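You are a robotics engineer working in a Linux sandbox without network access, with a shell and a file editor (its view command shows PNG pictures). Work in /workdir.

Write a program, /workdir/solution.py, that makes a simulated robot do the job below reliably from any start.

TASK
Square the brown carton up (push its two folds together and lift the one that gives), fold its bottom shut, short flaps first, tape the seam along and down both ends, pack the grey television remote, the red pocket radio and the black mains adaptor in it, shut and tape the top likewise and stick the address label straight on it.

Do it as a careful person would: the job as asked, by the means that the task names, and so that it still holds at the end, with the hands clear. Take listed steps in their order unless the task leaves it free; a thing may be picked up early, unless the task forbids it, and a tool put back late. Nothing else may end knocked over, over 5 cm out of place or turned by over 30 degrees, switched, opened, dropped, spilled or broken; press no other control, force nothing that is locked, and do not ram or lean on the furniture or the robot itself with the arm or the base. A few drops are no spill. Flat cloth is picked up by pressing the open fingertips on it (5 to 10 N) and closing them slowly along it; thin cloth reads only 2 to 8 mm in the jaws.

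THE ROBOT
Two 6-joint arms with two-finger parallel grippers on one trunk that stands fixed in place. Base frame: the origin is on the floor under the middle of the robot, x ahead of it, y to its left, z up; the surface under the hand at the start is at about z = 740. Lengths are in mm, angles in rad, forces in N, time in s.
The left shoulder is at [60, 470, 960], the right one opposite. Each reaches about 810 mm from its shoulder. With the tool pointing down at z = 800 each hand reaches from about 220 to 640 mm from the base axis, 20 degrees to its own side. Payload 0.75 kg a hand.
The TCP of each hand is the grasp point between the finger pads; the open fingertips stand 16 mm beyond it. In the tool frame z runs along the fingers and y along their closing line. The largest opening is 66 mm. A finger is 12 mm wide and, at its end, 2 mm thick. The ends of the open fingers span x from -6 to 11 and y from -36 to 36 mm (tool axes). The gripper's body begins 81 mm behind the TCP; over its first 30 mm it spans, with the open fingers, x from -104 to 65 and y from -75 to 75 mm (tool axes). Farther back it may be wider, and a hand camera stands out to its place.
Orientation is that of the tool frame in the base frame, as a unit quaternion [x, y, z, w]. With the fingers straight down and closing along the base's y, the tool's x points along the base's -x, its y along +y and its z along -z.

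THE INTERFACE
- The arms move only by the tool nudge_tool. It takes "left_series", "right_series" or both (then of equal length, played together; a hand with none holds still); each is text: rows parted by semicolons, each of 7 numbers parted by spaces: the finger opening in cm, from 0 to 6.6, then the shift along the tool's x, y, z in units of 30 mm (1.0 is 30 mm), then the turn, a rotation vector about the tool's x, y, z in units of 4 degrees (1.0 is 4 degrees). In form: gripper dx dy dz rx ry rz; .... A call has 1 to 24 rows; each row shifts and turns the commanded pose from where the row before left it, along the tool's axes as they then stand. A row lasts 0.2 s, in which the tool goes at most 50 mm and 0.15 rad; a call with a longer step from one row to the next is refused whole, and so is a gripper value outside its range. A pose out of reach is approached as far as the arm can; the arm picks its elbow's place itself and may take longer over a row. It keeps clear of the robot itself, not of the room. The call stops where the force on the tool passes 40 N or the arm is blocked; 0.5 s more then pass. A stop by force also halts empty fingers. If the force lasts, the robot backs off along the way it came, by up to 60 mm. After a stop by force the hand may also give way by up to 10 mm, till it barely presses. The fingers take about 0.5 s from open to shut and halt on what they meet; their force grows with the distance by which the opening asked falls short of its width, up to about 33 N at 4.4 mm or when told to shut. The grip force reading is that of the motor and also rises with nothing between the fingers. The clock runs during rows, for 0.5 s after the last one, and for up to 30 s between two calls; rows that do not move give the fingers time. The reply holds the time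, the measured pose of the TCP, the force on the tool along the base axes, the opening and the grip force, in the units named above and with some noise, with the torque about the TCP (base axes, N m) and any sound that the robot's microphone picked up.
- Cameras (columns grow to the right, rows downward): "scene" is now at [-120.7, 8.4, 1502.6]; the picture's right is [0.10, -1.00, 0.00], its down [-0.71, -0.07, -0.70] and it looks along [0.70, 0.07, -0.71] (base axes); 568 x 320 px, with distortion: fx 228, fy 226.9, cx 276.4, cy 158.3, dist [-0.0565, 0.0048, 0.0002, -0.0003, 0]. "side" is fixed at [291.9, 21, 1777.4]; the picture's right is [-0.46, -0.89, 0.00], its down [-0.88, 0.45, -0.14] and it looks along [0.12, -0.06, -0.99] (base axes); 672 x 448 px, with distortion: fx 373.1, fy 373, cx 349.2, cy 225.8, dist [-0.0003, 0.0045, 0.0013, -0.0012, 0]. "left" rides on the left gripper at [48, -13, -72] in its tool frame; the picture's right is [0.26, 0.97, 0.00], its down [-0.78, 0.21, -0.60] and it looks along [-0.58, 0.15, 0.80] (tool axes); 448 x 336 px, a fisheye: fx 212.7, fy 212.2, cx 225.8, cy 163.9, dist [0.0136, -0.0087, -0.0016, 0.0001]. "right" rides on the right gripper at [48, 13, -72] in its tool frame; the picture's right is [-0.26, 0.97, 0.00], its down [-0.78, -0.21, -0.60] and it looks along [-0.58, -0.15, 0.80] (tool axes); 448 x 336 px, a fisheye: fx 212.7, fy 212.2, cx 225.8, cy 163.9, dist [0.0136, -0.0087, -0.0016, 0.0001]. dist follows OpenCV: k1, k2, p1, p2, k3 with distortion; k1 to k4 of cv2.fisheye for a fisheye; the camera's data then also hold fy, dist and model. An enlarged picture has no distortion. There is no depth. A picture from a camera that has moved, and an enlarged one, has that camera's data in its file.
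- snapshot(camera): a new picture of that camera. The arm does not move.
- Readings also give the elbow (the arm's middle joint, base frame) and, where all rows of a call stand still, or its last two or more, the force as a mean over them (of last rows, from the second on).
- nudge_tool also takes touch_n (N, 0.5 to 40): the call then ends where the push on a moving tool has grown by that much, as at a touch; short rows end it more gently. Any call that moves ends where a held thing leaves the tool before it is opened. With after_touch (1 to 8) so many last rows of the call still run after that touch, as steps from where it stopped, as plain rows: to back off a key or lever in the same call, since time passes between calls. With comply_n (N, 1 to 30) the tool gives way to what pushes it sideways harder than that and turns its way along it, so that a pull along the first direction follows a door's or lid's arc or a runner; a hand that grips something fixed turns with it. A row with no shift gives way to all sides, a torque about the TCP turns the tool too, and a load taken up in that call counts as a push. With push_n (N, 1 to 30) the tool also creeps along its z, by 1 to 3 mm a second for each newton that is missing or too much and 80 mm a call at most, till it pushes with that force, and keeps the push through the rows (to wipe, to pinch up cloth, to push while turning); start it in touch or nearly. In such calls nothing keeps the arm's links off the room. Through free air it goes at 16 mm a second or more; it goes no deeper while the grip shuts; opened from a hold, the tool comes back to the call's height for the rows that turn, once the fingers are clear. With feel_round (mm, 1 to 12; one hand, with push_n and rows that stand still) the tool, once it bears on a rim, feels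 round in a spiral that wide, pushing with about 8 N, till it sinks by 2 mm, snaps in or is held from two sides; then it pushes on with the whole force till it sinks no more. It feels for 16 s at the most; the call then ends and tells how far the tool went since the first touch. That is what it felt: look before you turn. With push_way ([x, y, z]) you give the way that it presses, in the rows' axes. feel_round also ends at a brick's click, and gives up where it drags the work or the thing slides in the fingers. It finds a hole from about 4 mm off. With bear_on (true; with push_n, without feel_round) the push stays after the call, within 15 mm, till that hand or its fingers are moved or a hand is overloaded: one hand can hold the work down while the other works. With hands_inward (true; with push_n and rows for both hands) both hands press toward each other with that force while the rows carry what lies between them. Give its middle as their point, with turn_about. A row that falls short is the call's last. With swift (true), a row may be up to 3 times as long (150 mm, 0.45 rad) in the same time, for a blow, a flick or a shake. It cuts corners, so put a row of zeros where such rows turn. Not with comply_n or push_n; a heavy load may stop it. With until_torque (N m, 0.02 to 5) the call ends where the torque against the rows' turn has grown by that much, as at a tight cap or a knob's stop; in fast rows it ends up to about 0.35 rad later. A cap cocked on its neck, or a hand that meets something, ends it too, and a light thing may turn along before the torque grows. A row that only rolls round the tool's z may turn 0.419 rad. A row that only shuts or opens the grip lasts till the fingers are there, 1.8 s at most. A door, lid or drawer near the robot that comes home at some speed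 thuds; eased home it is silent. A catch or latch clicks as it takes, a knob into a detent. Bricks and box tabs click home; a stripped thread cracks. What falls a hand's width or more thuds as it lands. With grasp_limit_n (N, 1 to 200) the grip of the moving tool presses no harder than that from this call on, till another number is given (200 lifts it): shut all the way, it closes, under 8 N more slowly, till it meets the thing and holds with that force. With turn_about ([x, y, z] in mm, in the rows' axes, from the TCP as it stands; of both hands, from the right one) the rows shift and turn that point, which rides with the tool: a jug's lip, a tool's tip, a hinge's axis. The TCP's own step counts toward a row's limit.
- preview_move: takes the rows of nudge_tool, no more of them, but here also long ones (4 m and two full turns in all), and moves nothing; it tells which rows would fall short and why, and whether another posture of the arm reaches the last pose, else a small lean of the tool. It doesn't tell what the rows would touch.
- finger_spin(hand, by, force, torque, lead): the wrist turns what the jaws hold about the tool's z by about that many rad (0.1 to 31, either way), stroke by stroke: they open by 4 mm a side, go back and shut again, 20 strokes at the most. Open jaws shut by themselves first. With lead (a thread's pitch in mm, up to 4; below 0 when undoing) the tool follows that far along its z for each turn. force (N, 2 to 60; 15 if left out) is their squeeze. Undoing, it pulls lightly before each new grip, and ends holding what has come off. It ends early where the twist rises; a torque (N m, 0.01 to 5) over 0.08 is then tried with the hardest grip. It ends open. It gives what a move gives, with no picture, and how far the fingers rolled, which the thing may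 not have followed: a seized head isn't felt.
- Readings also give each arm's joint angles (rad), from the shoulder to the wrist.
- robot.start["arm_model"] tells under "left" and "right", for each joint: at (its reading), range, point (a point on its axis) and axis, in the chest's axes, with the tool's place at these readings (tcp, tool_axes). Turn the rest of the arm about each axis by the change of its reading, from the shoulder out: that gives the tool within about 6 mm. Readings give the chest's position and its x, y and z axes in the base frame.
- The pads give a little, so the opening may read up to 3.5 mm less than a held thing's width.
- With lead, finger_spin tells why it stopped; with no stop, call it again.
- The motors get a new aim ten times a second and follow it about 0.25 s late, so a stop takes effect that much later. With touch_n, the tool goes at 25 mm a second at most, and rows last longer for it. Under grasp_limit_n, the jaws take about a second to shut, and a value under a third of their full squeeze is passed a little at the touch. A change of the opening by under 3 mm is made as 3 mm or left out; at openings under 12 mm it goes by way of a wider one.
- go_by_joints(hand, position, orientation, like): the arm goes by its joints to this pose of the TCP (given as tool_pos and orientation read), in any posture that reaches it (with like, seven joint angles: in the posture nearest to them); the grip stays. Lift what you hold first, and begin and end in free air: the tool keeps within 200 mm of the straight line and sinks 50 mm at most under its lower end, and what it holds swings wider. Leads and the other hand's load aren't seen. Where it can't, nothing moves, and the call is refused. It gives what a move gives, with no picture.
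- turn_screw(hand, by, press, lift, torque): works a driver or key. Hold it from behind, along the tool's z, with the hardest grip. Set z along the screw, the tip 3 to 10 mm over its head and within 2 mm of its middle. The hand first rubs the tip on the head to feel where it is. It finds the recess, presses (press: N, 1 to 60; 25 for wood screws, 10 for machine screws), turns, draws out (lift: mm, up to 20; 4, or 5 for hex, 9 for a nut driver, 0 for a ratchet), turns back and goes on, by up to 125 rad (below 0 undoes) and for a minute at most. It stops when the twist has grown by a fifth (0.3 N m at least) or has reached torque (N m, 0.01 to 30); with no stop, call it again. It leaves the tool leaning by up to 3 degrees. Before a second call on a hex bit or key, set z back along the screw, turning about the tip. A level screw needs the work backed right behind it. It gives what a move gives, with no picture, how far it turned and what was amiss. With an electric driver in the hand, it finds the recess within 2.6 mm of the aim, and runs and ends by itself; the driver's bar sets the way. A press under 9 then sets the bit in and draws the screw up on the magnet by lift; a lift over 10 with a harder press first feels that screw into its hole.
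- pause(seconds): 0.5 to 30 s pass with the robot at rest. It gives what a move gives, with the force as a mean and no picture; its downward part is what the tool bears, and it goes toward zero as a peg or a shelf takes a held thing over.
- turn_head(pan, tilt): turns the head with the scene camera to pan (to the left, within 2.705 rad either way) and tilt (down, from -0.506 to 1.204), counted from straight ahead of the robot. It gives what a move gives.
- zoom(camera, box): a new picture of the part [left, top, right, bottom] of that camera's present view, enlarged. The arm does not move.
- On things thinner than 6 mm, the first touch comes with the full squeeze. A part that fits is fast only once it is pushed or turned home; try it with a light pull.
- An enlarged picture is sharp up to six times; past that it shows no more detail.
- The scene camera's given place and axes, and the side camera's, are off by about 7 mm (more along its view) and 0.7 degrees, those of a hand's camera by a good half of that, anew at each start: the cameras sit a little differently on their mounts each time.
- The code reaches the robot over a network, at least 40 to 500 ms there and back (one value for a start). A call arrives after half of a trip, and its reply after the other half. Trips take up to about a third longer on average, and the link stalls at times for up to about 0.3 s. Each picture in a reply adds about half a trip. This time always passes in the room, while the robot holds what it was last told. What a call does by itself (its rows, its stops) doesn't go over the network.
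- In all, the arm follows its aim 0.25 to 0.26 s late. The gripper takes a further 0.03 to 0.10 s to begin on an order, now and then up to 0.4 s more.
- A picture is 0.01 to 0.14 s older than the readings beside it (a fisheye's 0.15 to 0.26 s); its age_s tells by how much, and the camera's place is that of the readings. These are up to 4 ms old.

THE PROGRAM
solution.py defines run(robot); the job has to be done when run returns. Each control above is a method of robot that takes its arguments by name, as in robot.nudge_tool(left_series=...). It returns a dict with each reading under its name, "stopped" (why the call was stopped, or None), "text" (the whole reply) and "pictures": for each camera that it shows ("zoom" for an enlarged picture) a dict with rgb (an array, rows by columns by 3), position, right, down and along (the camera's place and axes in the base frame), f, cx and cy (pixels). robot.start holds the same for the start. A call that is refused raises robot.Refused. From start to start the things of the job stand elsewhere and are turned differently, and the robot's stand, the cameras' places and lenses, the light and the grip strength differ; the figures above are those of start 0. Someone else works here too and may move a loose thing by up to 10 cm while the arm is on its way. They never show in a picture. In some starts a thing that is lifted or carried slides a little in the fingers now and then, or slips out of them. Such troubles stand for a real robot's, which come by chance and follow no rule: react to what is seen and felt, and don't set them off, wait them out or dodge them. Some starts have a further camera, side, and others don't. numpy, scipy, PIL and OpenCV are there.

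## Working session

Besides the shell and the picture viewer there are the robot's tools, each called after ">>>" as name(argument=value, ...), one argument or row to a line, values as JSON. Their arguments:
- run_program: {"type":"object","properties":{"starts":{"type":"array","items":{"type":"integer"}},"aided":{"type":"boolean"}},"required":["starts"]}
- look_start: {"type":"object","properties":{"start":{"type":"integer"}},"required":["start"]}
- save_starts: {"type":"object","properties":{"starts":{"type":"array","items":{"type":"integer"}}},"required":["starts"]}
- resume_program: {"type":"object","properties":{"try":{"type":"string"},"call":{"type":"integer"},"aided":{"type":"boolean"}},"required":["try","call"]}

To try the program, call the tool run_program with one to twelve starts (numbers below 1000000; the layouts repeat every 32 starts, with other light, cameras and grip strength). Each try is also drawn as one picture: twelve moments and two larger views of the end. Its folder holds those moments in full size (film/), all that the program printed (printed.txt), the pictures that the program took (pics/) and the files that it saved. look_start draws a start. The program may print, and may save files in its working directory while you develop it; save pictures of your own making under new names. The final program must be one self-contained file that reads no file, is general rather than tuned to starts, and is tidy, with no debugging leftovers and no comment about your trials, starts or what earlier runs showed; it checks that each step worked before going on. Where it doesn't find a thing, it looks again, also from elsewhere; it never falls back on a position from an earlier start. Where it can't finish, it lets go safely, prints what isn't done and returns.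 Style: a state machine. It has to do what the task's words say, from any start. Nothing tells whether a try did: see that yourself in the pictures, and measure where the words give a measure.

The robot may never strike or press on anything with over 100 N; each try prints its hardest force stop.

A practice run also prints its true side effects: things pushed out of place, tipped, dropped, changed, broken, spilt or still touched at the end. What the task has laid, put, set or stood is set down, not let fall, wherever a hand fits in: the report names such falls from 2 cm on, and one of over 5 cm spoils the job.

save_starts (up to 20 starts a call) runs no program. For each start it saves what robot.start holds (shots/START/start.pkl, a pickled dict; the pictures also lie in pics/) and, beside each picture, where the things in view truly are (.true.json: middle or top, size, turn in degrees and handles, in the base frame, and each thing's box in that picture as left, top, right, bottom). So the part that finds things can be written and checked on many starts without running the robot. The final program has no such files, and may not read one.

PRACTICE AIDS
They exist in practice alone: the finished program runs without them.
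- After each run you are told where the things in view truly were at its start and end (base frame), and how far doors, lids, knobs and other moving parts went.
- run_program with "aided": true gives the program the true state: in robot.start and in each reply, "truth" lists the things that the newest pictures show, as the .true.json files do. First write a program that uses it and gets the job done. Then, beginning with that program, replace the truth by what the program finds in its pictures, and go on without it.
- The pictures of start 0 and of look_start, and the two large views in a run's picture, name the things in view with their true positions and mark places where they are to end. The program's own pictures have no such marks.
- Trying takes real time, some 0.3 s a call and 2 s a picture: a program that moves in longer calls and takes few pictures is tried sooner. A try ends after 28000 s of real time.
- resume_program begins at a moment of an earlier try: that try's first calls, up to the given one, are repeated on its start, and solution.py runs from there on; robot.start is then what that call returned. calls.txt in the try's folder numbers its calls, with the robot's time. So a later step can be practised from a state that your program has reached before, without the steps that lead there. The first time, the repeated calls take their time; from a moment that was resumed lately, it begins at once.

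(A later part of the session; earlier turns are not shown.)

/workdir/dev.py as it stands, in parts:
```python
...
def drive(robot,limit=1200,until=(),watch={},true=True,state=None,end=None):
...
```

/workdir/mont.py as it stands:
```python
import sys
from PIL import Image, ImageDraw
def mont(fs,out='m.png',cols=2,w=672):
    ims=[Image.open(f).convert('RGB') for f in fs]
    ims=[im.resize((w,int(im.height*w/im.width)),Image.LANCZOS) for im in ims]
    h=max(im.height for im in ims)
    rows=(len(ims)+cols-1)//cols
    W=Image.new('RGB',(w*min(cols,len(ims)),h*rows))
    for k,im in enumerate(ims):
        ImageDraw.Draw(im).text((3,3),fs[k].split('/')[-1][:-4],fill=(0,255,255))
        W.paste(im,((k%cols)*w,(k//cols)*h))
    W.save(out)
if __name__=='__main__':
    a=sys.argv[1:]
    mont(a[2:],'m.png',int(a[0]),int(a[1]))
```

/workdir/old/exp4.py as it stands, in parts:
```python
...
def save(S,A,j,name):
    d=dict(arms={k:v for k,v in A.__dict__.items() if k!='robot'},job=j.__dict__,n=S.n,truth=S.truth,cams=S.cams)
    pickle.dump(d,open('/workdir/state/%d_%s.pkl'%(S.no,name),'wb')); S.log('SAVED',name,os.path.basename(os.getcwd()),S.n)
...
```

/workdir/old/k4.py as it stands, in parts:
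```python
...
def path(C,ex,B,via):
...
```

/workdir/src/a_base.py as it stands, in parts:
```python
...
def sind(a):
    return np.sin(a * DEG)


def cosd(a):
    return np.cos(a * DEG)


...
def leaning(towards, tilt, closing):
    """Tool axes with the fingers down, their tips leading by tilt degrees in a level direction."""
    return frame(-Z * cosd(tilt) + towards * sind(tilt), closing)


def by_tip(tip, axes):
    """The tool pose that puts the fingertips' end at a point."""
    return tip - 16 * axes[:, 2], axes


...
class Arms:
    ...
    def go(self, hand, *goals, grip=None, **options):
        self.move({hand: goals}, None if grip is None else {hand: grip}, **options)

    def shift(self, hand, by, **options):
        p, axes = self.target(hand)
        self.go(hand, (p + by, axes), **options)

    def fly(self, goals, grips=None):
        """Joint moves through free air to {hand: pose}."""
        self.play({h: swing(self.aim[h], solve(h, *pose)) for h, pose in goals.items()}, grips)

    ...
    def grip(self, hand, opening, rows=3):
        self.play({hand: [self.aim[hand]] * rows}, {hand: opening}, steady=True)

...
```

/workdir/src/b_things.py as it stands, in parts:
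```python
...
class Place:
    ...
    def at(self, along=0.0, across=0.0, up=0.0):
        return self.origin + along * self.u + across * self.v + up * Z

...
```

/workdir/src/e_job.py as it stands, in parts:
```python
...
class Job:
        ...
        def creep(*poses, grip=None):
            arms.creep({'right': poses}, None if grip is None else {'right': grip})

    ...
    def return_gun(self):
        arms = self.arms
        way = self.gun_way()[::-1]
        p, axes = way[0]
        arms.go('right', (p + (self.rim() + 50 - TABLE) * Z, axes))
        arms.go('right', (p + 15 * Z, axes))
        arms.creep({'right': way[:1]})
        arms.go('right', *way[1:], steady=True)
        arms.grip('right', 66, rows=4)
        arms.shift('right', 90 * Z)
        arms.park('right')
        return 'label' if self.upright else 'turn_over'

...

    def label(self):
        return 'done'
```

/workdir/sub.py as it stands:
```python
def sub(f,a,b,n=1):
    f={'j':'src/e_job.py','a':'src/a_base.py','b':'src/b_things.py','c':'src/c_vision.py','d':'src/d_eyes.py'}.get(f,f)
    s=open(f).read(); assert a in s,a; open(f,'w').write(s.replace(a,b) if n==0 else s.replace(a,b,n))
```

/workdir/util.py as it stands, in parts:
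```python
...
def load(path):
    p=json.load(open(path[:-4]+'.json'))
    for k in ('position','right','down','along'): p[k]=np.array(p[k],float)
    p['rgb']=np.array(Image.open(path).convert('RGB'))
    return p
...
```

```bash
cd /workdir && cat dev.py && cat solution.py && cat lg.sh last.sh sub.py
```

```text
"""Dev harness: loads src/*.py into one namespace, adds logging, truth and stage snapshots."""
import os,re,sys,glob,pickle,threading,time,traceback,types
_m=types.ModuleType('job'); sys.modules['job']=_m; NS=_m.__dict__
for f in sorted(glob.glob('/workdir/src/*.py')): exec(compile(open(f).read(),f,'exec'),NS)
globals().update({k:v for k,v in NS.items() if not k.startswith('__')})
import util
def f0(v): return '['+' '.join('%.0f'%x for x in np.ravel(v))+']'
def f1(v): return '['+' '.join('%.1f'%x for x in np.ravel(v))+']'
def f2(v): return '['+' '.join('%.2f'%x for x in np.ravel(v))+']'
def watchdog(limit):
    def kill(): time.sleep(limit); print('WATCHDOG',flush=True); os._exit(3)
    threading.Thread(target=kill,daemon=True).start()
class Spy:
    """Wraps the robot: counts calls, keeps the truth, logs."""
    def __init__(s,robot,limit):
        watchdog(limit); s.r=robot; s.start=robot.start; s.Refused=robot.Refused; s.n=0; s.out=open('log.txt','w'); s.truth={}; s.t=robot.start.get('time_s',0)
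        s.no=int(re.search(r'start(\d+)',os.getcwd()).group(1)); s.take(robot.start); s.cams={}; s.job=None; s.watch={}; s.last=''
    def log(s,*a): print(*a,file=s.out,flush=True)
    def take(s,r):
        s.t=r.get('time_s',s.t)
        for t in r.get('truth') or []: s.truth[t['name'].replace('brown carton ','')]=dict(t,t=s.t)
        return r
    def __getattr__(s,name):
        def f(**k):
            s.n+=1; r=s.take(getattr(s.r,name)(**k))
            e=[l for l in r['text'].split('\n') if l.startswith('heard')]
            if r.get('stopped'): e.append('STOP '+str(r['stopped'])[:90])
            if e: s.log('     #%d '%s.n+' / '.join(e)[:200])
            return r
        return f
    def rep(s,tag,hands=('left','right'),box=True):
        a=s.job.arms; t='#%d %s'%(s.n,tag)
        for h in hands:
            p,R=a.pose(h); c,C=a.target(h); tip=p+16*R[:,2]
            if s.job.state=='tape' and h=='right': tip=s.job.box.local(s.job.roller())-[0,0,3.5]
            g=s.truth.get('red tape gun')
            if s.job.state in('take_gun','tape','return_gun') and h=='right' and g and g['t']==s.t and a.width(h)<35:
                G=R@GUN_TO_TOOL.T; c0=np.array(g['centre'],float); d=G.T@(np.array(g['handles'][0])-c0); an=wrap(azimuth(d)-azimuth([-93,-17]))
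                N=c0+G@rot(Z,an)@[140,-51,1]; t+=' gun%s a%.0f T%.2f d%.0f'%(f0(G.T@(N-s.job.roller())),an,np.array(a.reply['right_wrist_torque'])@R[:,2],1000*(a.sent[h]-a.read(h))[5])
            t+=' |%s%s e%s F%s w%.0f'%(h[0].upper(),f0(tip),f0(p-c),f0(a.reply[h+'_ft_force']),a.width(h))
        b=s.box() if box else ''
        s.log(t+(b if b!=s.last else '')); s.last=b
    def dump(s):
        cams={k:dict(v,rgb=np.zeros(v['rgb'].shape[:2]+(0,))) for k,v in s.cams.items()}
        j=s.job; d=dict(arms={k:v for k,v in j.arms.__dict__.items() if k!='robot'},job={k:v for k,v in j.__dict__.items() if k not in('arms','eyes')},
            eyes={k:v for k,v in j.eyes.__dict__.items() if k not in('arms','S')},n=s.n,t=s.t,truth=s.truth,cams=cams)
        d['arms']['reply']={k:v for k,v in j.arms.reply.items() if k!='pictures'}
        pickle.dump(d,open('/workdir/state/%s_%d.pkl'%(os.path.basename(os.getcwd()),s.n),'wb'))
    def box(s):
        T=s.truth; t=' ||'; new=lambda n:n in T and T[n]['t']==s.t
        if new('inside'): t+=' in%s y%.0f'%(f0(T['inside']['top']),wrap(T['inside']['yaw'],180))
        elif new('brown carton'): c=T['brown carton']; t+=' C%s y%.0f'%(f0(c['centre']),c['yaw'])
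        if new('brown carton') and T['brown carton']['tilt']!=90: t+=' t%s'%T['brown carton']['tilt']
        for n in ('left wall','right wall','back wall'):
            if new(n): t+=' sq%.0f'%(T[n]['now'] if n[0]!='b' else 180-T[n]['now']); break
        for n in sorted(T):
            if 'flap' in n and 'brown' not in n and new(n) and abs(T[n]['now'])>1.5 and abs(T[n]['now']-90)>1.5: t+=' %s%.0f'%(''.join(w[0] for w in n.split()[:2]),T[n]['now'])
        if s.job.state=='pack':
            for k,n in NAMES.items():
                if new(n) and T[n]['centre']!=s.__dict__.get(k): t+=' %s%s y%.0f'%(k[:3],f0(T[n]['centre']),wrap(T[n]['yaw']+90,180)); s.__dict__[k]=T[n]['centre']
        return t
    def look(s,P,size,cam='side'):
        try:
            if cam not in s.cams: s.cams[cam]=s.snapshot(camera=cam)['pictures'][cam]
        except s.Refused: return s.look(P,size,'scene')
        p=s.cams[cam]; uv=util.project(p,P)[0]; hw=size/2*p['f']/((np.asarray(P)-p['position'])@p['along'])
        H,W=p['rgb'].shape[:2]; hw=min(hw,W/2); hh=hw*H/W
        u=np.clip(uv[0],hw,W-hw); v=np.clip(uv[1],hh,H-hh)
        s.zoom(camera=cam,box=[max(0,int(u-hw)),max(0,int(v-hh)),min(W,int(u+hw)),min(H,int(v+hh))])
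_play=Arms.play
def play(self,paths,*a,**k):
    r=_play(self,paths,*a,**k); S=self.robot
    fr=[f for f in traceback.extract_stack() if f.filename.endswith('job.py')]
    fr=[f for f in fr if f.name not in('creep','roll','bear')] or fr
    tag='%s:%d'%(fr[-1].name,fr[-1].lineno) if fr else '?'
    S.rep(tag,list(paths))
    w=S.watch.get(S.job.state)
    if w: S.look(self.tip(list(paths)[-1]) if len(w)>2 else S.job.site.at(up=100),*w[:2])
    return r
Arms.play=play
NAMES={'remote':'grey television remote','radio':'red pocket radio','adaptor':'black mains adaptor'}
class TrueEyes:
    def __init__(s,arms): s.arms=arms; s.S=arms.robot
    def see(s): s.arms.call('snapshot',camera='scene'); return s.S.truth
    def calibrate(s):
        x=np.load('/workdir/cal/%d.npy'%s.S.no); A=s.arms; A.offset={'left':x[:6],'right':x[12:18]}
        for h in HANDS: A.halted(h)
        A.call('turn_head',pan=-0.25,tilt=0.85)
    def feeder(s): t=s.see()['address label']; return Place(np.array(t['centre'])+[26,0,0],t['yaw']+90)
    def label(s): t=s.see()['address label']; return Place(t['centre'],t['yaw']+90)
    def flat(s): c=s.see()['inside']; y=c['yaw']+90; return Place(at_height(np.array(c['top'])+40*heading(y),TABLE),y)
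    tube=flat
    def box(s,rim): c=s.see()['inside']; return Place(at_height(c['top'],rim),wrap(c['yaw'],180))
    def gun(s): t=s.see()['red tape gun']; return Place(np.array(t['centre'])+rot(Z,t['yaw'])@[140,-51,1],t['yaw'])
    def item(s,name,hand=None): t=s.see()[NAMES[name]]; return Place(at_height(t['centre'],TABLE),wrap(t['yaw']+90,180))
def peek(j,hand,target,pos,zoom=None):
    a=j.arms; sg=1 if hand=='right' else -1; L=unit([-.58,-.15*sg,.8]); c=np.array([48,13*sg,-72.]); d=unit(np.array(target,float)-pos); best=None
    R0=Rotation.align_vectors([d],[L])[0].as_matrix()
    for r in range(0,360,15):
        R=rot(d,r)@R0; p=pos-R@c
        for q in postures(hand,p,R,10):
            sc=abs(q-a.aim[hand]).sum()+3*R[2,2]
            if p[2]>860 and (best is None or sc<best[0]): best=(sc,p,R)
    a.fly({hand:(best[1]+60*Z,best[2])}); a.go(hand,best[1:]); a.grip(hand,66)
    p=a.call('snapshot',camera=hand)['pictures'][hand]
    if zoom: a.call('zoom',camera=hand,box=[int(226-zoom),int(164-zoom*.75),int(226+zoom),int(164+zoom*.75)])
    a.shift(hand,60*Z); a.park(hand)
def drive(robot,limit=1200,until=(),watch={},true=True,state=None,end=None):
    S=Spy(robot,limit); S.watch=watch
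    if true: NS['Eyes']=TrueEyes
    j=S.job=Job(S)
    if robot.start.get('time_s',0)>0:
        for f in sorted(glob.glob('/workdir/state/*_start%d_*.pkl'%S.no),reverse=True):
            d=pickle.load(open(f,'rb'))
            if abs(d.get('t',d['arms']['reply']['time_s'])-robot.start['time_s'])<2.5 and ('left_joint angles' not in robot.start or np.allclose(d['arms']['reply']['right_joint angles']+d['arms']['reply']['left_joint angles'],robot.start['right_joint angles']+robot.start['left_joint angles'],atol=.01)): break
        else: raise SystemExit('no state %s %s'%(robot.start['time_s'],list(robot.start)))
        S.log('resumed',f)
        j.arms.__dict__.update(d['arms']); j.__dict__.update(d['job']); j.eyes.__dict__.update(d['eyes']); S.n=d['n']; S.truth=d['truth']; S.cams=d['cams']; S.t=j.arms.reply['time_s']
    if state: j.state=state
    if j.state!='survey' and j.feeder is None: j.feeder=j.eyes.feeder()
    try:
        for _ in range(60):
            S.dump(); S.log('== %s call %d t %.0f'%(j.state,S.n,S.t))
            if j.state=='done' or j.state in until: break
            j.state=getattr(j,j.state)()
            if j.site is not None: S.look(j.site.at(up=80),600)
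        if end: end(S,j)
    except Exception: S.log(''.join(l for l in traceback.format_exc().split('\n') if 'e_job' in l or not l.startswith(' '))[-500:])
    return S,j
import sys; sys.path.insert(0,'/workdir')
from dev import *
def end(S,j):
    b=j.find_box(); peek(j,'right',b.at(113,0,-40),b.at(230,-130,110),90); S.dump(); S.log('end',S.n)
def run(robot):
    drive(robot,1200,until=('label',),end=end)
#!/bin/bash
# usage: lg.sh start from to   (call numbers)
d=$(ls -d /workdir/runs/${RUN:-*}_start$1 | sort -V | tail -1)
awk -v a=${2:-0} -v b=${3:-99999} '{n=$0; if(match(n,/#[0-9]+/)){k=substr(n,RSTART+1,RLENGTH-1)+0}} k>=a&&k<=b' $d/log.txt | sed -E 's/ w(66|50|60|40)//g; s/^ +#[0-9]+ /   /; s/stopped in row [0-9]+ //; s/ e\[-?[012] -?[012] -?[012]\]//g' | cut -c1-${W:-190}
#!/bin/bash
# usage: last.sh start [cols width [pattern [n]]]
d=$(ls -d /workdir/runs/*_start$1* | sort -V | tail -1); echo $d; [ -z "$Q" ] && cat $d/log.txt; tail -4 $d/printed.txt
fs=$(ls $d/pics/*.png | grep -v '/000_' | grep -E "${4:-.}" | sort -V | tail -${5:-12})
python3 /workdir/mont.py ${2:-3} ${3:-448} $fs
def sub(f,a,b,n=1):
    f={'j':'src/e_job.py','a':'src/a_base.py','b':'src/b_things.py','c':'src/c_vision.py','d':'src/d_eyes.py'}.get(f,f)
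    s=open(f).read(); assert a in s,a; open(f,'w').write(s.replace(a,b) if n==0 else s.replace(a,b,n))
```

>>> resume_program(
  try="058_start13",
  call=337,
  aided=true,
)

```text
start 13: the program ran to its end; ended at 677 s after 54 calls; force stops 0; side effects: none; picture: runs/059_start13/film.png
truly, at the start (base frame, mm): brown carton middle [383.0, -131.0, 742.0], turned -88.0 degrees; grey television remote middle [367.0, 111.0, 750.0], turned -88.0 degrees; brown carton inside top [343.0, -132.0, 818.0], turned -88.0 degrees; red pocket radio middle [323.0, 44.0, 754.0], turned 89.0 degrees; black mains adaptor middle [545.0, 80.0, 755.0], turned -90.0 degrees; address label middle [629.0, -100.0, 815.0], turned -90.0 degrees; brown carton back wall middle [388.0, -280.0, 751.0], turned to 178.0 degrees (shut 90.0, open 0.0); brown carton back bottom flap middle [304.0, -283.0, 751.0], turned to 0.0 degrees (shut 90.0, open 0.0); brown carton front bottom flap middle [299.0, -133.0, 742.0], turned to 0.0 degrees (shut 90.0, open 0.0); brown carton left wall middle [381.0, -96.0, 748.0], turned to 2.0 degrees (shut 90.0, open 0.0); brown carton back top flap middle [471.0, -278.0, 751.0], turned to 0.0 degrees (shut 90.0, open 0.0); brown carton right bottom flap middle [309.0, -318.0, 744.0], turned to -0.0 degrees (shut 90.0, open 0.0); brown carton left bottom flap middle [302.0, -98.0, 748.0], turned to 0.0 degrees (shut 90.0, open 0.0); brown carton front top flap middle [466.0, -128.0, 742.0], turned to 0.0 degrees (shut 90.0, open 0.0); brown carton left top flap middle [461.0, -93.0, 748.0], turned to 0.0 degrees (shut 90.0, open 0.0); label feeder middle [655.0, -100.0, 777.0], turned -90.0 degrees
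truly, at the end (base frame, mm): brown carton middle [407.0, -93.0, 788.0], turned -10.0 degrees; grey television remote middle [401.0, -129.0, 757.0], turned -99.0 degrees; brown carton inside top [394.0, -168.0, 748.0], turned -10.0 degrees; red pocket radio middle [383.0, -165.0, 787.0], turned -16.0 degrees; black mains adaptor middle [389.0, -207.0, 760.0], turned -101.0 degrees; address label middle [629.0, -100.0, 815.0], turned -90.0 degrees; red tape gun middle [464.0, -506.0, 769.0], turned 10.0 degrees; brown carton back wall middle [376.0, -243.0, 787.0], turned to 88.4 degrees (shut 90.0, open 0.0); brown carton back top flap middle [383.0, -206.0, 833.0], turned to 90.2 degrees (shut 90.0, open 0.0)
truly, parts that move: brown carton back wall turns from 90 (shut) to 0 (open) degrees: 178 at the start, 88.2 to 178 on the way, 88.4 at the end; brown carton back bottom flap turns from 90 (shut) to 0 (open) degrees: 0 at the start, 0 to 90.1 on the way, 89.9 at the end; brown carton front bottom flap turns from 90 (shut) to 0 (open) degrees: 0 at the start, 0 to 90.2 on the way, 90 at the end; brown carton left wall turns from 90 (shut) to 0 (open) degrees: 2 at the start, 2 to 91.8 on the way, 91.6 at the end; brown carton back top flap turns from 90 (shut) to 0 (open) degrees: 0 at the start, -28.8 to 90.4 on the way, 90.2 at the end; brown carton right bottom flap turns from 90 (shut) to 0 (open) degrees: -0 at the start, -0 to 89.9 on the way, 89.7 at the end; brown carton left bottom flap turns from 90 (shut) to 0 (open) degrees: 0 at the start, 0 to 89.9 on the way, 89.7 at the end; brown carton front top flap turns from 90 (shut) to 0 (open) degrees: 0 at the start, -19.1 to 90.3 on the way, 90.3 at the end
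```

```bash
cd /workdir && ./lg.sh 13 355 400 | tail -32; Q=1 ./last.sh 13 2 600 . 4
```

```text
#359 tape:259 gun[5 11 2] a3 T-0.72 d47 |R[-112 8 2] e[5 3 8] F[5 4 9] w22
#360 tape:259 gun[5 13 1] a4 T-0.80 d42 |R[-118 7 -0] e[5 3 7] F[7 5 -4] w22
#361 tape:259 gun[5 15 1] a4 T-0.78 d42 |R[-124 7 -1] e[6 4 6] F[5 6 -7] w22 || in[394 -173 748] y-12 sq92
#362 tape:259 gun[4 1 2] a0 T0.24 d-9 |R[-140 6 -9] e[2 3 5] F[3 4 -6] w22 || in[394 -173 748] y-11 sq92
#363 tape:262 gun[4 -2 1] a-1 T0.41 d-31 |R[-145 4 -19] e[1 3 4] F[-1 -5 7] w22
   heard: rip
#364 tape:264 gun[0 -18 5] a-5 T0.71 d-45 |R[-120 4 -16] e[-3 2 2] F[-10 -4 -18] w23
#365 tape:264 gun[-1 -22 4] a-6 T0.77 d-47 |R[-117 5 -14] e[-3 3 2] F[-11 -3 -17] w23
   heard: rip, snap, rip
#366 tape:273 gun[-2 -22 5] a-6 T1.00 d-76 |R[-116 5 -49] e[-0 3 4] F[-7 -4 8] w23
#367 tape:273 gun[-2 -23 5] a-6 T0.88 d-64 |R[-116 5 -49] e[-1 3 1] F[-8 -1 -17] w23
   heard: snap
#368 tape:278 gun[-3 -25 4] a-7 T0.71 d-44 |R[-114 5 -50] e[-3 3 1] F[-10 -3 -16] w23
#369 tape:281 gun[-2 -23 5] a-7 T0.36 d-20 |R[-134 5 -54] e[5 3 1] F[4 5 3] w23
#370 tape:282 gun[-2 -24 4] a-7 T0.21 d-19 |R[-141 -5 51] F[-2 -1 -16] w23
#371 tape:283 |L[433 -120 905] e[1 3 -6] F[-1 2 -6] w20 || in[394 -168 748] y-10 sq92
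#372 tape:284 |L[329 403 1058] e[-0 2 3] F[12 -2 6]
== return_gun call 373 t 641
#374 return_gun:291 gun[1 0 -2] a-1 T0.17 d4 |R[466 -422 1106] e[-0 -1 -7] F[-14 6 -2] w22
#375 return_gun:292 gun[0 0 -1] a-1 T0.04 d-6 |R[465 -424 976] e[-1 -2 -7] F[-12 5 3] w22
#376 return_gun:293 gun[0 -0 -2] a-1 T0.02 d-14 |R[465 -421 968] F[-12 5 3] w22
#377 return_gun:294 gun[5 -1 -1] a-1 T0.03 d-7 |R[398 -534 753] e[3 4 5] F[4 1 2] w22
#378 return_gun:295 |R[396 -535 751] e[1 2 3] F[-2 1 2]
#379 return_gun:296 |R[397 -538 832] e[2 -1 -6] F[-3 0 -8]
#380 return_gun:297 |R[328 -539 1055] F[12 -2 5]
== label call 381 t 659
#384 ? |R[564 -279 929] F[-27 -8 -6]
#385 ? |R[563 -277 869] F[5 0 6]
#386 ? |R[563 -277 868] F[5 1 6]
#389 ? |R[563 -277 927] e[-0 1 -3] F[-3 0 -8]
#391 ? |R[328 -541 1057] e[-1 -3 2] F[11 -2 6]
end 391
/workdir/runs/059_start13
```

View /workdir/m.png

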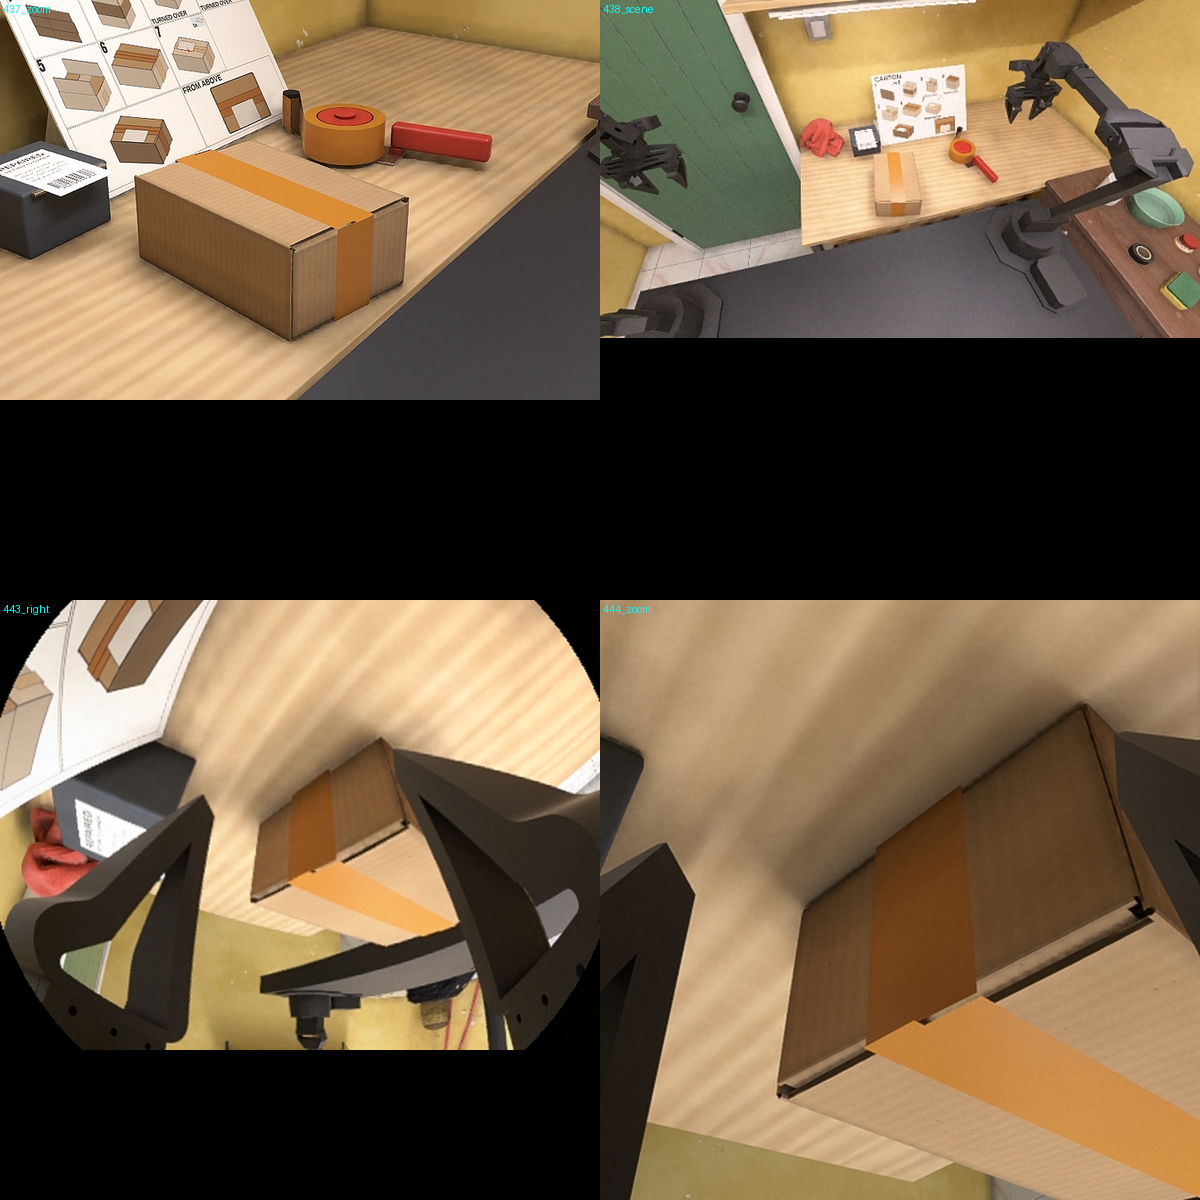

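```bash
cd /workdir && ./lg.sh 13 337 362 | cut -c1-130; python3 - <<'E'
from PIL import Image
im=Image.open('runs/059_start13/pics/437_zoom.png'); print(im.size)
W,H=im.size
im.crop((int(W*.45),int(H*.42),int(W*.75),int(H*.9))).resize((800,860),Image.LANCZOS).save('m.png')
E
```

```text
#339 tape:232 gun[1 5 -1] a0 T0.03 d-11 |R[141 -4 -48] e[-2 1 -10] F[-20 -3 2] w22 || in[395 -175 748] y-12 sq92
#340 tape:233 gun[-0 3 -1] a-0 T0.01 d-8 |R[137 1 -54] e[2 0 -4] F[22 3 -15] w22
#341 tape:234 gun[1 8 -1] a1 T-0.44 d25 |R[116 0 -54] e[5 -3 -1] F[22 1 -15] w22
   heard: rip
#342 tape:234 gun[2 10 -2] a2 T-0.68 d39 |R[111 -1 -52] e[7 -6 2] F[22 1 -14] w22
   heard: snap, rip
#343 tape:235 gun[3 13 -2] a2 T-0.86 d53 |R[111 -1 -24] e[6 -6 0] F[21 1 -14] w22
   heard: rip
#344 tape:238 gun[2 12 -2] a2 T-0.68 d48 |R[109 -0 2] e[5 -5 0] F[20 2 -12] w22 || in[394 -175 748] y-12 sq92
#345 tape:238 gun[3 13 -2] a2 T-0.41 d25 |R[104 1 8] e[5 -3 1] F[21 1 -12] w22
#346 tape:238 gun[2 14 -1] a3 T-0.25 d21 |R[102 1 11] e[3 -2 -0] F[18 2 -12] w22
#347 tape:238 gun[3 8 -1] a1 T-0.01 d1 |R[96 1 14] F[15 2 -13] w22
#348 tape:246 gun[1 5 -0] a0 T0.22 d-14 |R[98 5 12] e[3 -3 17] F[3 0 11] w22
#349 tape:246 gun[1 2 0] a-1 T0.34 d-25 |R[101 6 11] e[5 -7 26] F[-4 -3 14] w22
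   heard: rip
#350 tape:248 gun[-1 -2 3] a-1 T0.80 d-50 |R[59 5 7] e[4 -4 20] F[15 2 1] w22
   heard: rip
#351 tape:249 gun[-2 -2 4] a-2 T0.77 d-43 |R[41 6 7] e[5 -4 21] F[14 3 2] w22
#352 tape:251 |L[320 -169 882] e[-2 1 -5] F[1 3 -7] || in[394 -174 748] y-12 sq92
#353 tape:252 |L[430 -120 854] e[-1 3 1] F[3 -4 5] w20
#354 tape:253 |L[432 -123 842] F[-15 20 4] w20
#355 tape:254 |L[432 -123 842] F[18 -27 18] w20
   heard: rip, rip
#356 tape:255 gun[2 1 3] a-1 T-0.35 d17 |R[3 11 10] e[4 -1 22] F[12 4 4] w22
   heard: rip
#357 tape:256 gun[5 8 2] a2 T-0.58 d26 |R[-38 8 7] e[7 1 14] F[10 5 -4] w22
   heard: rip
#358 tape:257 gun[4 7 2] a2 T-0.53 d21 |R[-78 10 6] e[6 3 13] F[4 3 6] w22
   heard: rip
#359 tape:259 gun[5 11 2] a3 T-0.72 d47 |R[-112 8 2] e[5 3 8] F[5 4 9] w22
#360 tape:259 gun[5 13 1] a4 T-0.80 d42 |R[-118 7 -0] e[5 3 7] F[7 5 -4] w22
#361 tape:259 gun[5 15 1] a4 T-0.78 d42 |R[-124 7 -1] e[6 4 6] F[5 6 -7] w22 || in[394 -173 748] y-12 sq92
#362 tape:259 gun[4 1 2] a0 T0.24 d-9 |R[-140 6 -9] e[2 3 5] F[3 4 -6] w22 || in[394 -173 748] y-11 sq92
(672, 448)
```

View /workdir/m.png

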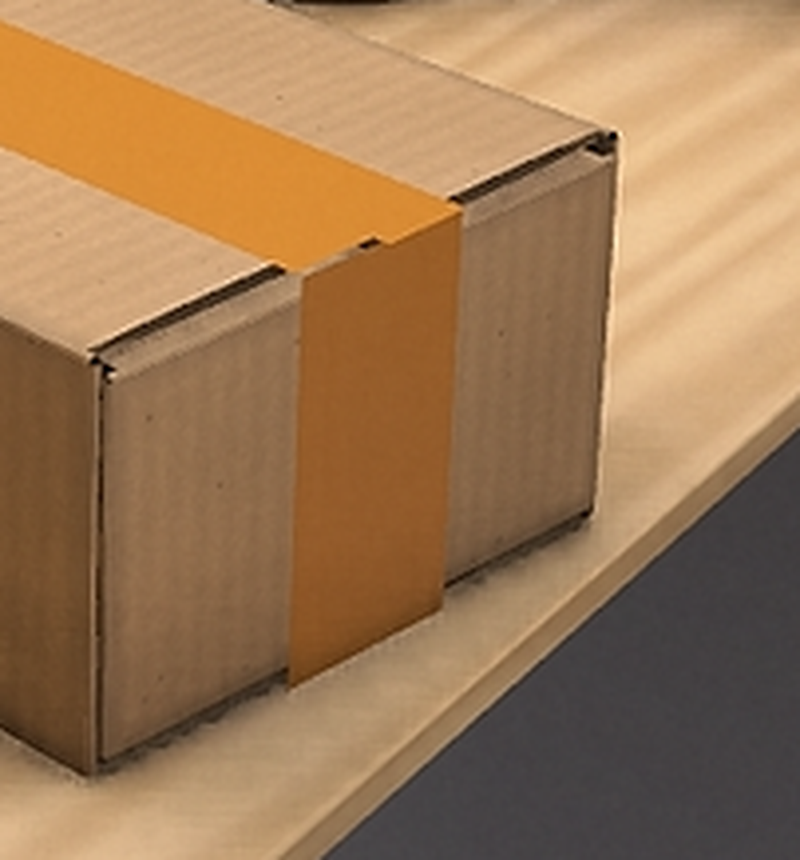

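```bash
cd /workdir && for d in runs/04[0-9]_* runs/05[0-8]_* runs/03[6-9]_*; do [ -f $d/log.txt ] && grep -q snap $d/log.txt && { echo $d; grep -B2 -A1 snap $d/log.txt | sed -E 's/ \|\|.*//; s/ F\[.*//' | cut -c1-100; }; done | tail -50; grep -n "snap" runs/059_start13/calls.txt | grep -v snapshot | head -3; sed -n '366p' runs/059_start13/calls.txt | cut -c1-300
```

```text
runs/040_start13
#118 tape:263 gun[-2 -21 -2] a-6 T0.97 d-64 |R[-111 4 -45] e[0 3 3]
#119 tape:263 gun[-3 -22 -2] a-7 T0.75 d-47 |R[-109 3 -43] e[1 4 1]
     #120 heard: snap
#120 tape:268 gun[-2 -22 -2] a-6 T0.67 d-40 |R[-108 5 -41] e[-1 4 4]
runs/058_start13
     #345 heard: rip
#345 tape:234 gun[3 11 -2] a2 T-0.68 d31 |R[113 -1 -53] e[8 -7 1]
     #347 heard: snap, rip
#347 tape:235 gun[2 12 -2] a2 T-0.86 d57 |R[111 -0 -26] e[5 -4 -1]
--
#403 tape:274 gun[6 51 -4] a14 T-1.52 d103 |R[-51 14 -16] e[1 1 21]
#405 tape:277 gun[3 75 -8] a21 T-1.48 d87 |R[-109 13 -31] e[7 1 17]
     #407 heard: snap
#407 tape:278 gun[6 -3 -16] a-1 T0.19 d-5 |R[-143 -4 49] e[-3 0 -5]
runs/036_start13
#98 tape:228 gun[-1 7 -5] a1 T-0.04 d-3 |R[105 -1 20] e[4 1 -1]
#99 tape:229 gun[-1 8 -5] a1 T0.02 d4 |R[90 1 19] e[3 1 -2]
     #100 heard: snap, rip
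#100 tape:230 gun[-2 7 -4] a1 T0.22 d-16 |R[87 2 11] e[1 -0 10]
--
#116 tape:254 gun[-1 -17 -2] a-5 T0.87 d-67 |R[-114 4 -44] e[-1 3 6]
#117 tape:254 gun[-2 -18 -2] a-5 T0.89 d-69 |R[-113 3 -45] e[-0 3 6]
     #118 heard: snap
#118 tape:259 gun[-1 -19 -1] a-5 T0.75 d-41 |R[-111 5 -50] e[-2 3 2]
runs/039_start13
#102 tape:231 gun[-1 8 -4] a1 T0.04 d-3 |R[96 -2 12] e[4 -0 -3]
#103 tape:231 gun[-1 9 -4] a1 T0.02 d-4 |R[85 -0 14] e[3 1 -2]
     #104 heard: snap, rip
#104 tape:238 gun[-2 4 -4] a-0 T0.51 d-35 |R[80 2 10] e[3 -3 14]
--
#120 tape:262 gun[-3 -22 -2] a-6 T0.86 d-62 |R[-110 4 -43] e[-1 4 4]
#121 tape:262 gun[-3 -23 -3] a-6 T0.78 d-48 |R[-110 3 -43] e[-1 4 0]
     #122 heard: snap
#122 tape:267 gun[-3 -23 -2] a-7 T0.79 d-41 |R[-108 3 -43] e[-3 3 3]
366 630.9 s nudge_tool
```

```bash
cd /workdir && python3 - <<'E'
from sub import sub
sub('j',"""    def label(self):
        return 'done'""",'''    def take_label(self):
        """Gets a finger under the end that stands out from the feeder, bends that end up and pinches it."""
        arms, label = self.arms, self.eyes.label()
        axes = leaning(label.u, 35, -label.u)

        def under(bend, opening, off=0.0, up=0.0):
            end = label.at(24 * (1 - cosd(bend)) - 57, 0, 24 * sind(bend) + up)
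            return by_tip(end + 15 * axes[:, 2] + (off - opening / 2) * axes[:, 1], axes)

        arms.fly({'right': under(0, 40, 8, 110)}, {'right': 40})
        arms.go('right', under(0, 40, 8, 25))
        arms.creep({'right': [under(0, 40, 8, 10)]})
        arms.creep({'right': [under(0, 40, 6)]})
        arms.creep({'right': [under(0, 40), under(25, 40)]})
        arms.creep({'right': [under(50, 40)]})
        arms.go('right', under(50, 20), grip=20, steady=True)
        arms.go('right', under(50, 0), grip=0, steady=True)
        arms.grip('right', 0)
        arms.shift('right', 20 * Z + 5 * label.u, speed=40)
        arms.shift('right', 30 * Z + 10 * label.u, speed=40)
        arms.shift('right', 50 * Z + 10 * label.u, speed=40)
        arms.shift('right', 50 * Z, speed=40)
        return 'stick_label'

    def stick_label(self):
        return 'done'
''')
sub('j',"return 'label' if self.upright","return 'take_label' if self.upright")
E
cat > solution.py <<'E'
import sys; sys.path.insert(0,'/workdir')
from dev import *
def run(robot):
    drive(robot,900,state='take_label',until=('stick_label',),watch={'take_label':(260,'side',1)})
E
cat dry.py; ls state | tail -3
```

```text
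"""Kinematic dry run of the job with ideal arms, for each layout."""
from dev import *
import json
Arms.play=sys.modules['dev']._play
class R:
    class Refused(Exception): pass
    def __init__(s,n):
        s.start=pickle.load(open('shots/%d/start.pkl'%n,'rb')); s.t=0
class DryArms(Arms):
    def play(s,paths,grips=None,**k):
        for h,p in paths.items(): s.aim[h]=p[-1]; s.sent[h]=p[-1]
        s.opening.update(grips or {}); s.robot.t+=.2*max(map(len,paths.values()))+.9; return True
    def read(s,h): return s.aim[h] if h in s.aim else PARK[h]
    def call(s,*a,**k): return {}
    def width(s,h): return s.w
class DryEyes:
    def __init__(s,arms): s.arms=arms; s.moved={}
    def calibrate(s): pass
    def feeder(s): t=s.T['address label']; return Place(np.array(t['centre'])+[26,0,0],t['yaw']+90)
    def label(s): t=s.T['address label']; return Place(t['centre'],t['yaw']+90)
    def flat(s): c=s.T['inside']; y=c['yaw']+90; return Place(at_height(np.array(c['top'])+40*heading(y),TABLE),y)
    def tube(s): f=s.flat(); return Place(f.at(0,-30),f.yaw)
    def box(s,rim): return Place(at_height(s.job.site.origin,rim),s.job.site.yaw)
    def gun(s): t=s.T.get('red tape gun',{'centre':np.array(s.T['address label']['centre'])+[-174,-410,-46],'yaw':10}); return Place(np.array(t['centre'])+rot(Z,t['yaw'])@[140,-51,1],t['yaw'])
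    def item(s,name,hand=None):
        if name in s.moved: return s.moved[name]
        t=s.T[NAMES[name]]; return Place(at_height(t['centre'],TABLE),wrap(t['yaw']+90,180))
NS['require']=lambda *a:None; Job.bearing=lambda s,n: 0 if n@s.box.u>.5 and s.box.local(s.roller())[2]>0 else 5
_po=Job.shift_item
def po(s,hand,name,item,grip,relay): _po(s,hand,name,item,grip,relay); s.eyes.moved[name]=relay; out.append('relay %s%s'%(name[:3],f0(grip) if hand=='left' else 'R'))
Job.shift_item=po; Job.check_hold=lambda *a:None
NS['Arms']=DryArms; NS['Eyes']=DryEyes
L=pickle.load(open('layouts.pkl','rb'))
for n in map(int,sys.argv[1:]):
    r=R(n); j=Job(r); j.eyes.job=j; j.eyes.T={}
    j.eyes.T=L[n]
    out=[]
    for st,up in [('survey',0),('square',0),('stand',0),('fold_short',0),('fold_long',0),('take_gun',0),('tape',0),('return_gun',0),('turn_over',0),('spread',1),*[('pack',1)]*8,('fold_short',1),('fold_long',1),('take_gun',1),('tape',1),('return_gun',1)]:
        j.upright=bool(up)
        try: getattr(j,st)()
        except Trouble as e:
            out.append('%s%d:%d %s'%(st,up,[f.lineno for f in traceback.extract_tb(sys.exc_info()[2]) if 'job' in f.filename][-1],e)); j.arms.aim=dict(PARK)
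    o=[o for o in (out if os.environ.get('ALL') else dict.fromkeys(out)) if os.environ.get('ALL') or not o.startswith('relay')]
    if o: print(n,int(r.t),f0(j.site.origin[:2]),' | '.join(o).replace('does not reach','!').replace('the ','').replace('relay ','').replace(' hand',''))
13_stood.pkl
22_sq.pkl
22_stood.pkl
```

```bash
cd /workdir && sed -i "s/('tape',1),('return_gun',1)\]/('tape',1),('return_gun',1),('take_label',1),('stick_label',1)]/" dry.py && python3 dry.py 13 0 7 19; ls state/059*
```

```text
0 589 [350 -195] tape0:215 right wrist cannot follow to [  20. -114. 1037.] | return_gun0:291 right ! [ 367. -492. 1120.]
7 608 [359 -195] take_label1:464 right ! [566. -25. 933.]
state/059_start13_337.pkl
state/059_start13_373.pkl
state/059_start13_381.pkl
state/059_start13_391.pkl
```

>>> resume_program(
  try="059_start13",
  call=381,
  aided=true,
)

```text
start 13: the program ran to its end; ended at 684 s after 28 calls; force stops 0; side effects: none; picture: runs/060_start13/film.png
truly, at the start (base frame, mm): brown carton middle [383.0, -131.0, 742.0], turned -88.0 degrees; grey television remote middle [367.0, 111.0, 750.0], turned -88.0 degrees; brown carton inside top [343.0, -132.0, 818.0], turned -88.0 degrees; red pocket radio middle [323.0, 44.0, 754.0], turned 89.0 degrees; black mains adaptor middle [545.0, 80.0, 755.0], turned -90.0 degrees; address label middle [629.0, -100.0, 815.0], turned -90.0 degrees; brown carton back wall middle [388.0, -280.0, 751.0], turned to 178.0 degrees (shut 90.0, open 0.0); brown carton back bottom flap middle [304.0, -283.0, 751.0], turned to 0.0 degrees (shut 90.0, open 0.0); brown carton front bottom flap middle [299.0, -133.0, 742.0], turned to 0.0 degrees (shut 90.0, open 0.0); brown carton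 left wall middle [381.0, -96.0, 748.0], turned to 2.0 degrees (shut 90.0, open 0.0); brown carton back top flap middle [471.0, -278.0, 751.0], turned to 0.0 degrees (shut 90.0, open 0.0); brown carton right bottom flap middle [309.0, -318.0, 744.0], turned to -0.0 degrees (shut 90.0, open 0.0); brown carton left bottom flap middle [302.0, -98.0, 748.0], turned to 0.0 degrees (shut 90.0, open 0.0); brown carton front top flap middle [466.0, -128.0, 742.0], turned to 0.0 degrees (shut 90.0, open 0.0); brown carton left top flap middle [461.0, -93.0, 748.0], turned to 0.0 degrees (shut 90.0, open 0.0); label feeder middle [655.0, -100.0, 777.0], turned -90.0 degrees
truly, at the end (base frame, mm): brown carton middle [407.0, -93.0, 788.0], turned -10.0 degrees; address label middle [629.0, -100.0, 815.0], turned -90.0 degrees; label feeder middle [655.0, -100.0, 777.0], turned -90.0 degrees; brown carton right top flap middle [464.0, -180.0, 829.0], turned to 90.0 degrees (shut 90.0, open 0.0); brown carton right wall middle [502.0, -188.0, 787.0], turned to 91.6 degrees (shut 90.0, open 0.0); brown carton front top flap middle [401.0, -131.0, 833.0], turned to 90.3 degrees (shut 90.0, open 0.0); brown carton back top flap middle [383.0, -206.0, 833.0], turned to 90.2 degrees (shut 90.0, open 0.0); red t-shirt middle [741.0, 89.0, 772.0], its own corners (two of the hem, then the upper outer ends) [[737.0, 168.0, 741.0], [745.0, 96.0, 741.0], [643.0, 40.0, 741.0], [818.0, 144.0, 741.0]], the middle of its top edge [719.0, 5.0, 745.0], 20% lying open; brown carton front bottom flap middle [401.0, -130.0, 742.0], turned to 90.0 degrees (shut 90.0, open 0.0); brown carton left top flap middle [319.0, -156.0, 829.0], turned to 90.0 degrees (shut 90.0, open 0.0); brown carton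 back wall middle [376.0, -243.0, 787.0], turned to 88.4 degrees (shut 90.0, open 0.0); carton leaflet middle [738.0, -380.0, 873.0], turned -90.0 degrees; brown carton left wall middle [282.0, -148.0, 787.0], turned to 91.6 degrees (shut 90.0, open 0.0); steel test chassis middle [630.0, -50.0, 1391.0], turned -90.0 degrees; small fan parts board middle [695.0, -300.0, 1372.0], turned -90.0 degrees
truly, parts that move: brown carton back wall turns from 90 (shut) to 0 (open) degrees: 178 at the start, 88.4 to 178 on the way, 88.4 at the end; brown carton back bottom flap turns from 90 (shut) to 0 (open) degrees: 0 at the start, 0 to 0 on the way, 0 at the end; brown carton front bottom flap turns from 90 (shut) to 0 (open) degrees: 0 at the start, 0 to 90 on the way, 90 at the end; brown carton left wall turns from 90 (shut) to 0 (open) degrees: 2 at the start, 2 to 91.6 on the way, 91.6 at the end; brown carton back top flap turns from 90 (shut) to 0 (open) degrees: 0 at the start, 0 to 90.4 on the way, 90.2 at the end; brown carton right bottom flap turns from 90 (shut) to 0 (open) degrees: -0 at the start, -0 to -0 on the way, -0 at the end; brown carton left bottom flap turns from 90 (shut) to 0 (open) degrees: 0 at the start, 0 to 0 on the way, 0 at the end; brown carton front top flap turns from 90 (shut) to 0 (open) degrees: 0 at the start, 0 to 90.3 on the way, 90.3 at the end
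```

```bash
cd /workdir && ./lg.sh 13 380 420 | cut -c1-120; Q=1 ./last.sh 13 4 380 zoom 13
```

```text
#383 take_label:464 |R[589 -101 917] e[-2 -1 -3] F[-19 -16 -2] || C[407 -93 788] y-10 sq92
#385 take_label:465 |R[590 -101 833] F[5 4 4]
#387 take_label:466 |R[591 -99 829] e[1 1 9] F[-2 -2 11]
#389 take_label:467 |R[596 -95 829] e[4 5 18] F[-22 -16 19]
#391 take_label:468 |R[597 -97 829] e[-2 3 5] F[-19 -12 5]
#393 take_label:469 |R[602 -97 828] e[-3 3 -4] F[-25 -14 19]
#395 take_label:470 |R[599 -100 824] e[2 -0 -3] F[20 18 6] w19
#397 take_label:471 |R[594 -105 817] e[5 -5 -4] F[20 16 5] w0
#399 take_label:472 |R[594 -105 817] e[5 -5 -4] F[19 15 5] w0
#401 take_label:473 |R[592 -102 836] e[-2 -2 -5] F[-3 -2 -8] w0
#403 take_label:474 |R[603 -101 870] F[-6 -6 -6] w0
#405 take_label:475 |R[614 -102 919] F[-24 -19 -4] w0
#407 take_label:476 |R[615 -103 966] e[1 -3 -5] F[-20 -16 -6] w0
== stick_label call 409 t 683
/workdir/runs/060_start13
```

View /workdir/m.png

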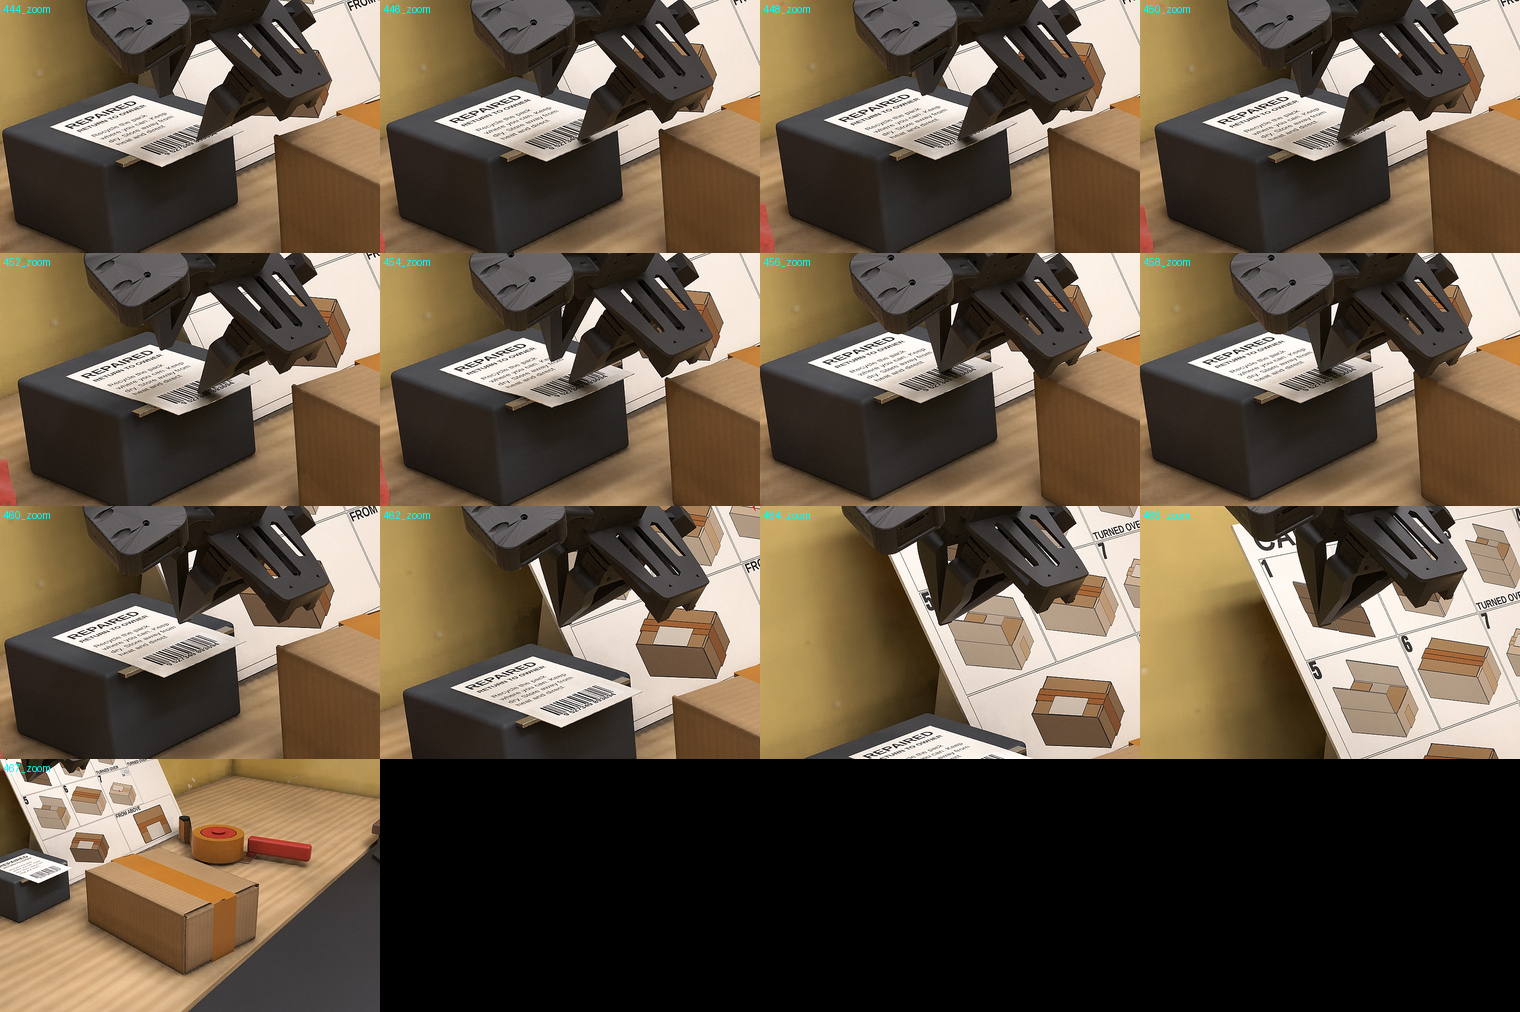

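```bash
cd /workdir && python3 mont.py 2 672 runs/060_start13/pics/{444,448,458,462}_zoom.png; python3 - <<'E'
import json,glob
for t in json.load(open(glob.glob('/workdir/shots/13/pics/*scene*.true.json')[0])) if glob.glob('/workdir/shots/13/pics/*scene*.true.json') else []:
    if 'label' in str(t): print(t)
E
ls shots/13 shots/13/* | head -20
```

```text
shots/13/start.pkl

shots/13:
pics
start.pkl

shots/13/pics:
000_left.json
000_left.png
000_left.true.json
000_right.json
000_right.png
000_right.true.json
000_scene.json
000_scene.png
000_scene.true.json
000_side.json
000_side.png
000_side.true.json
```

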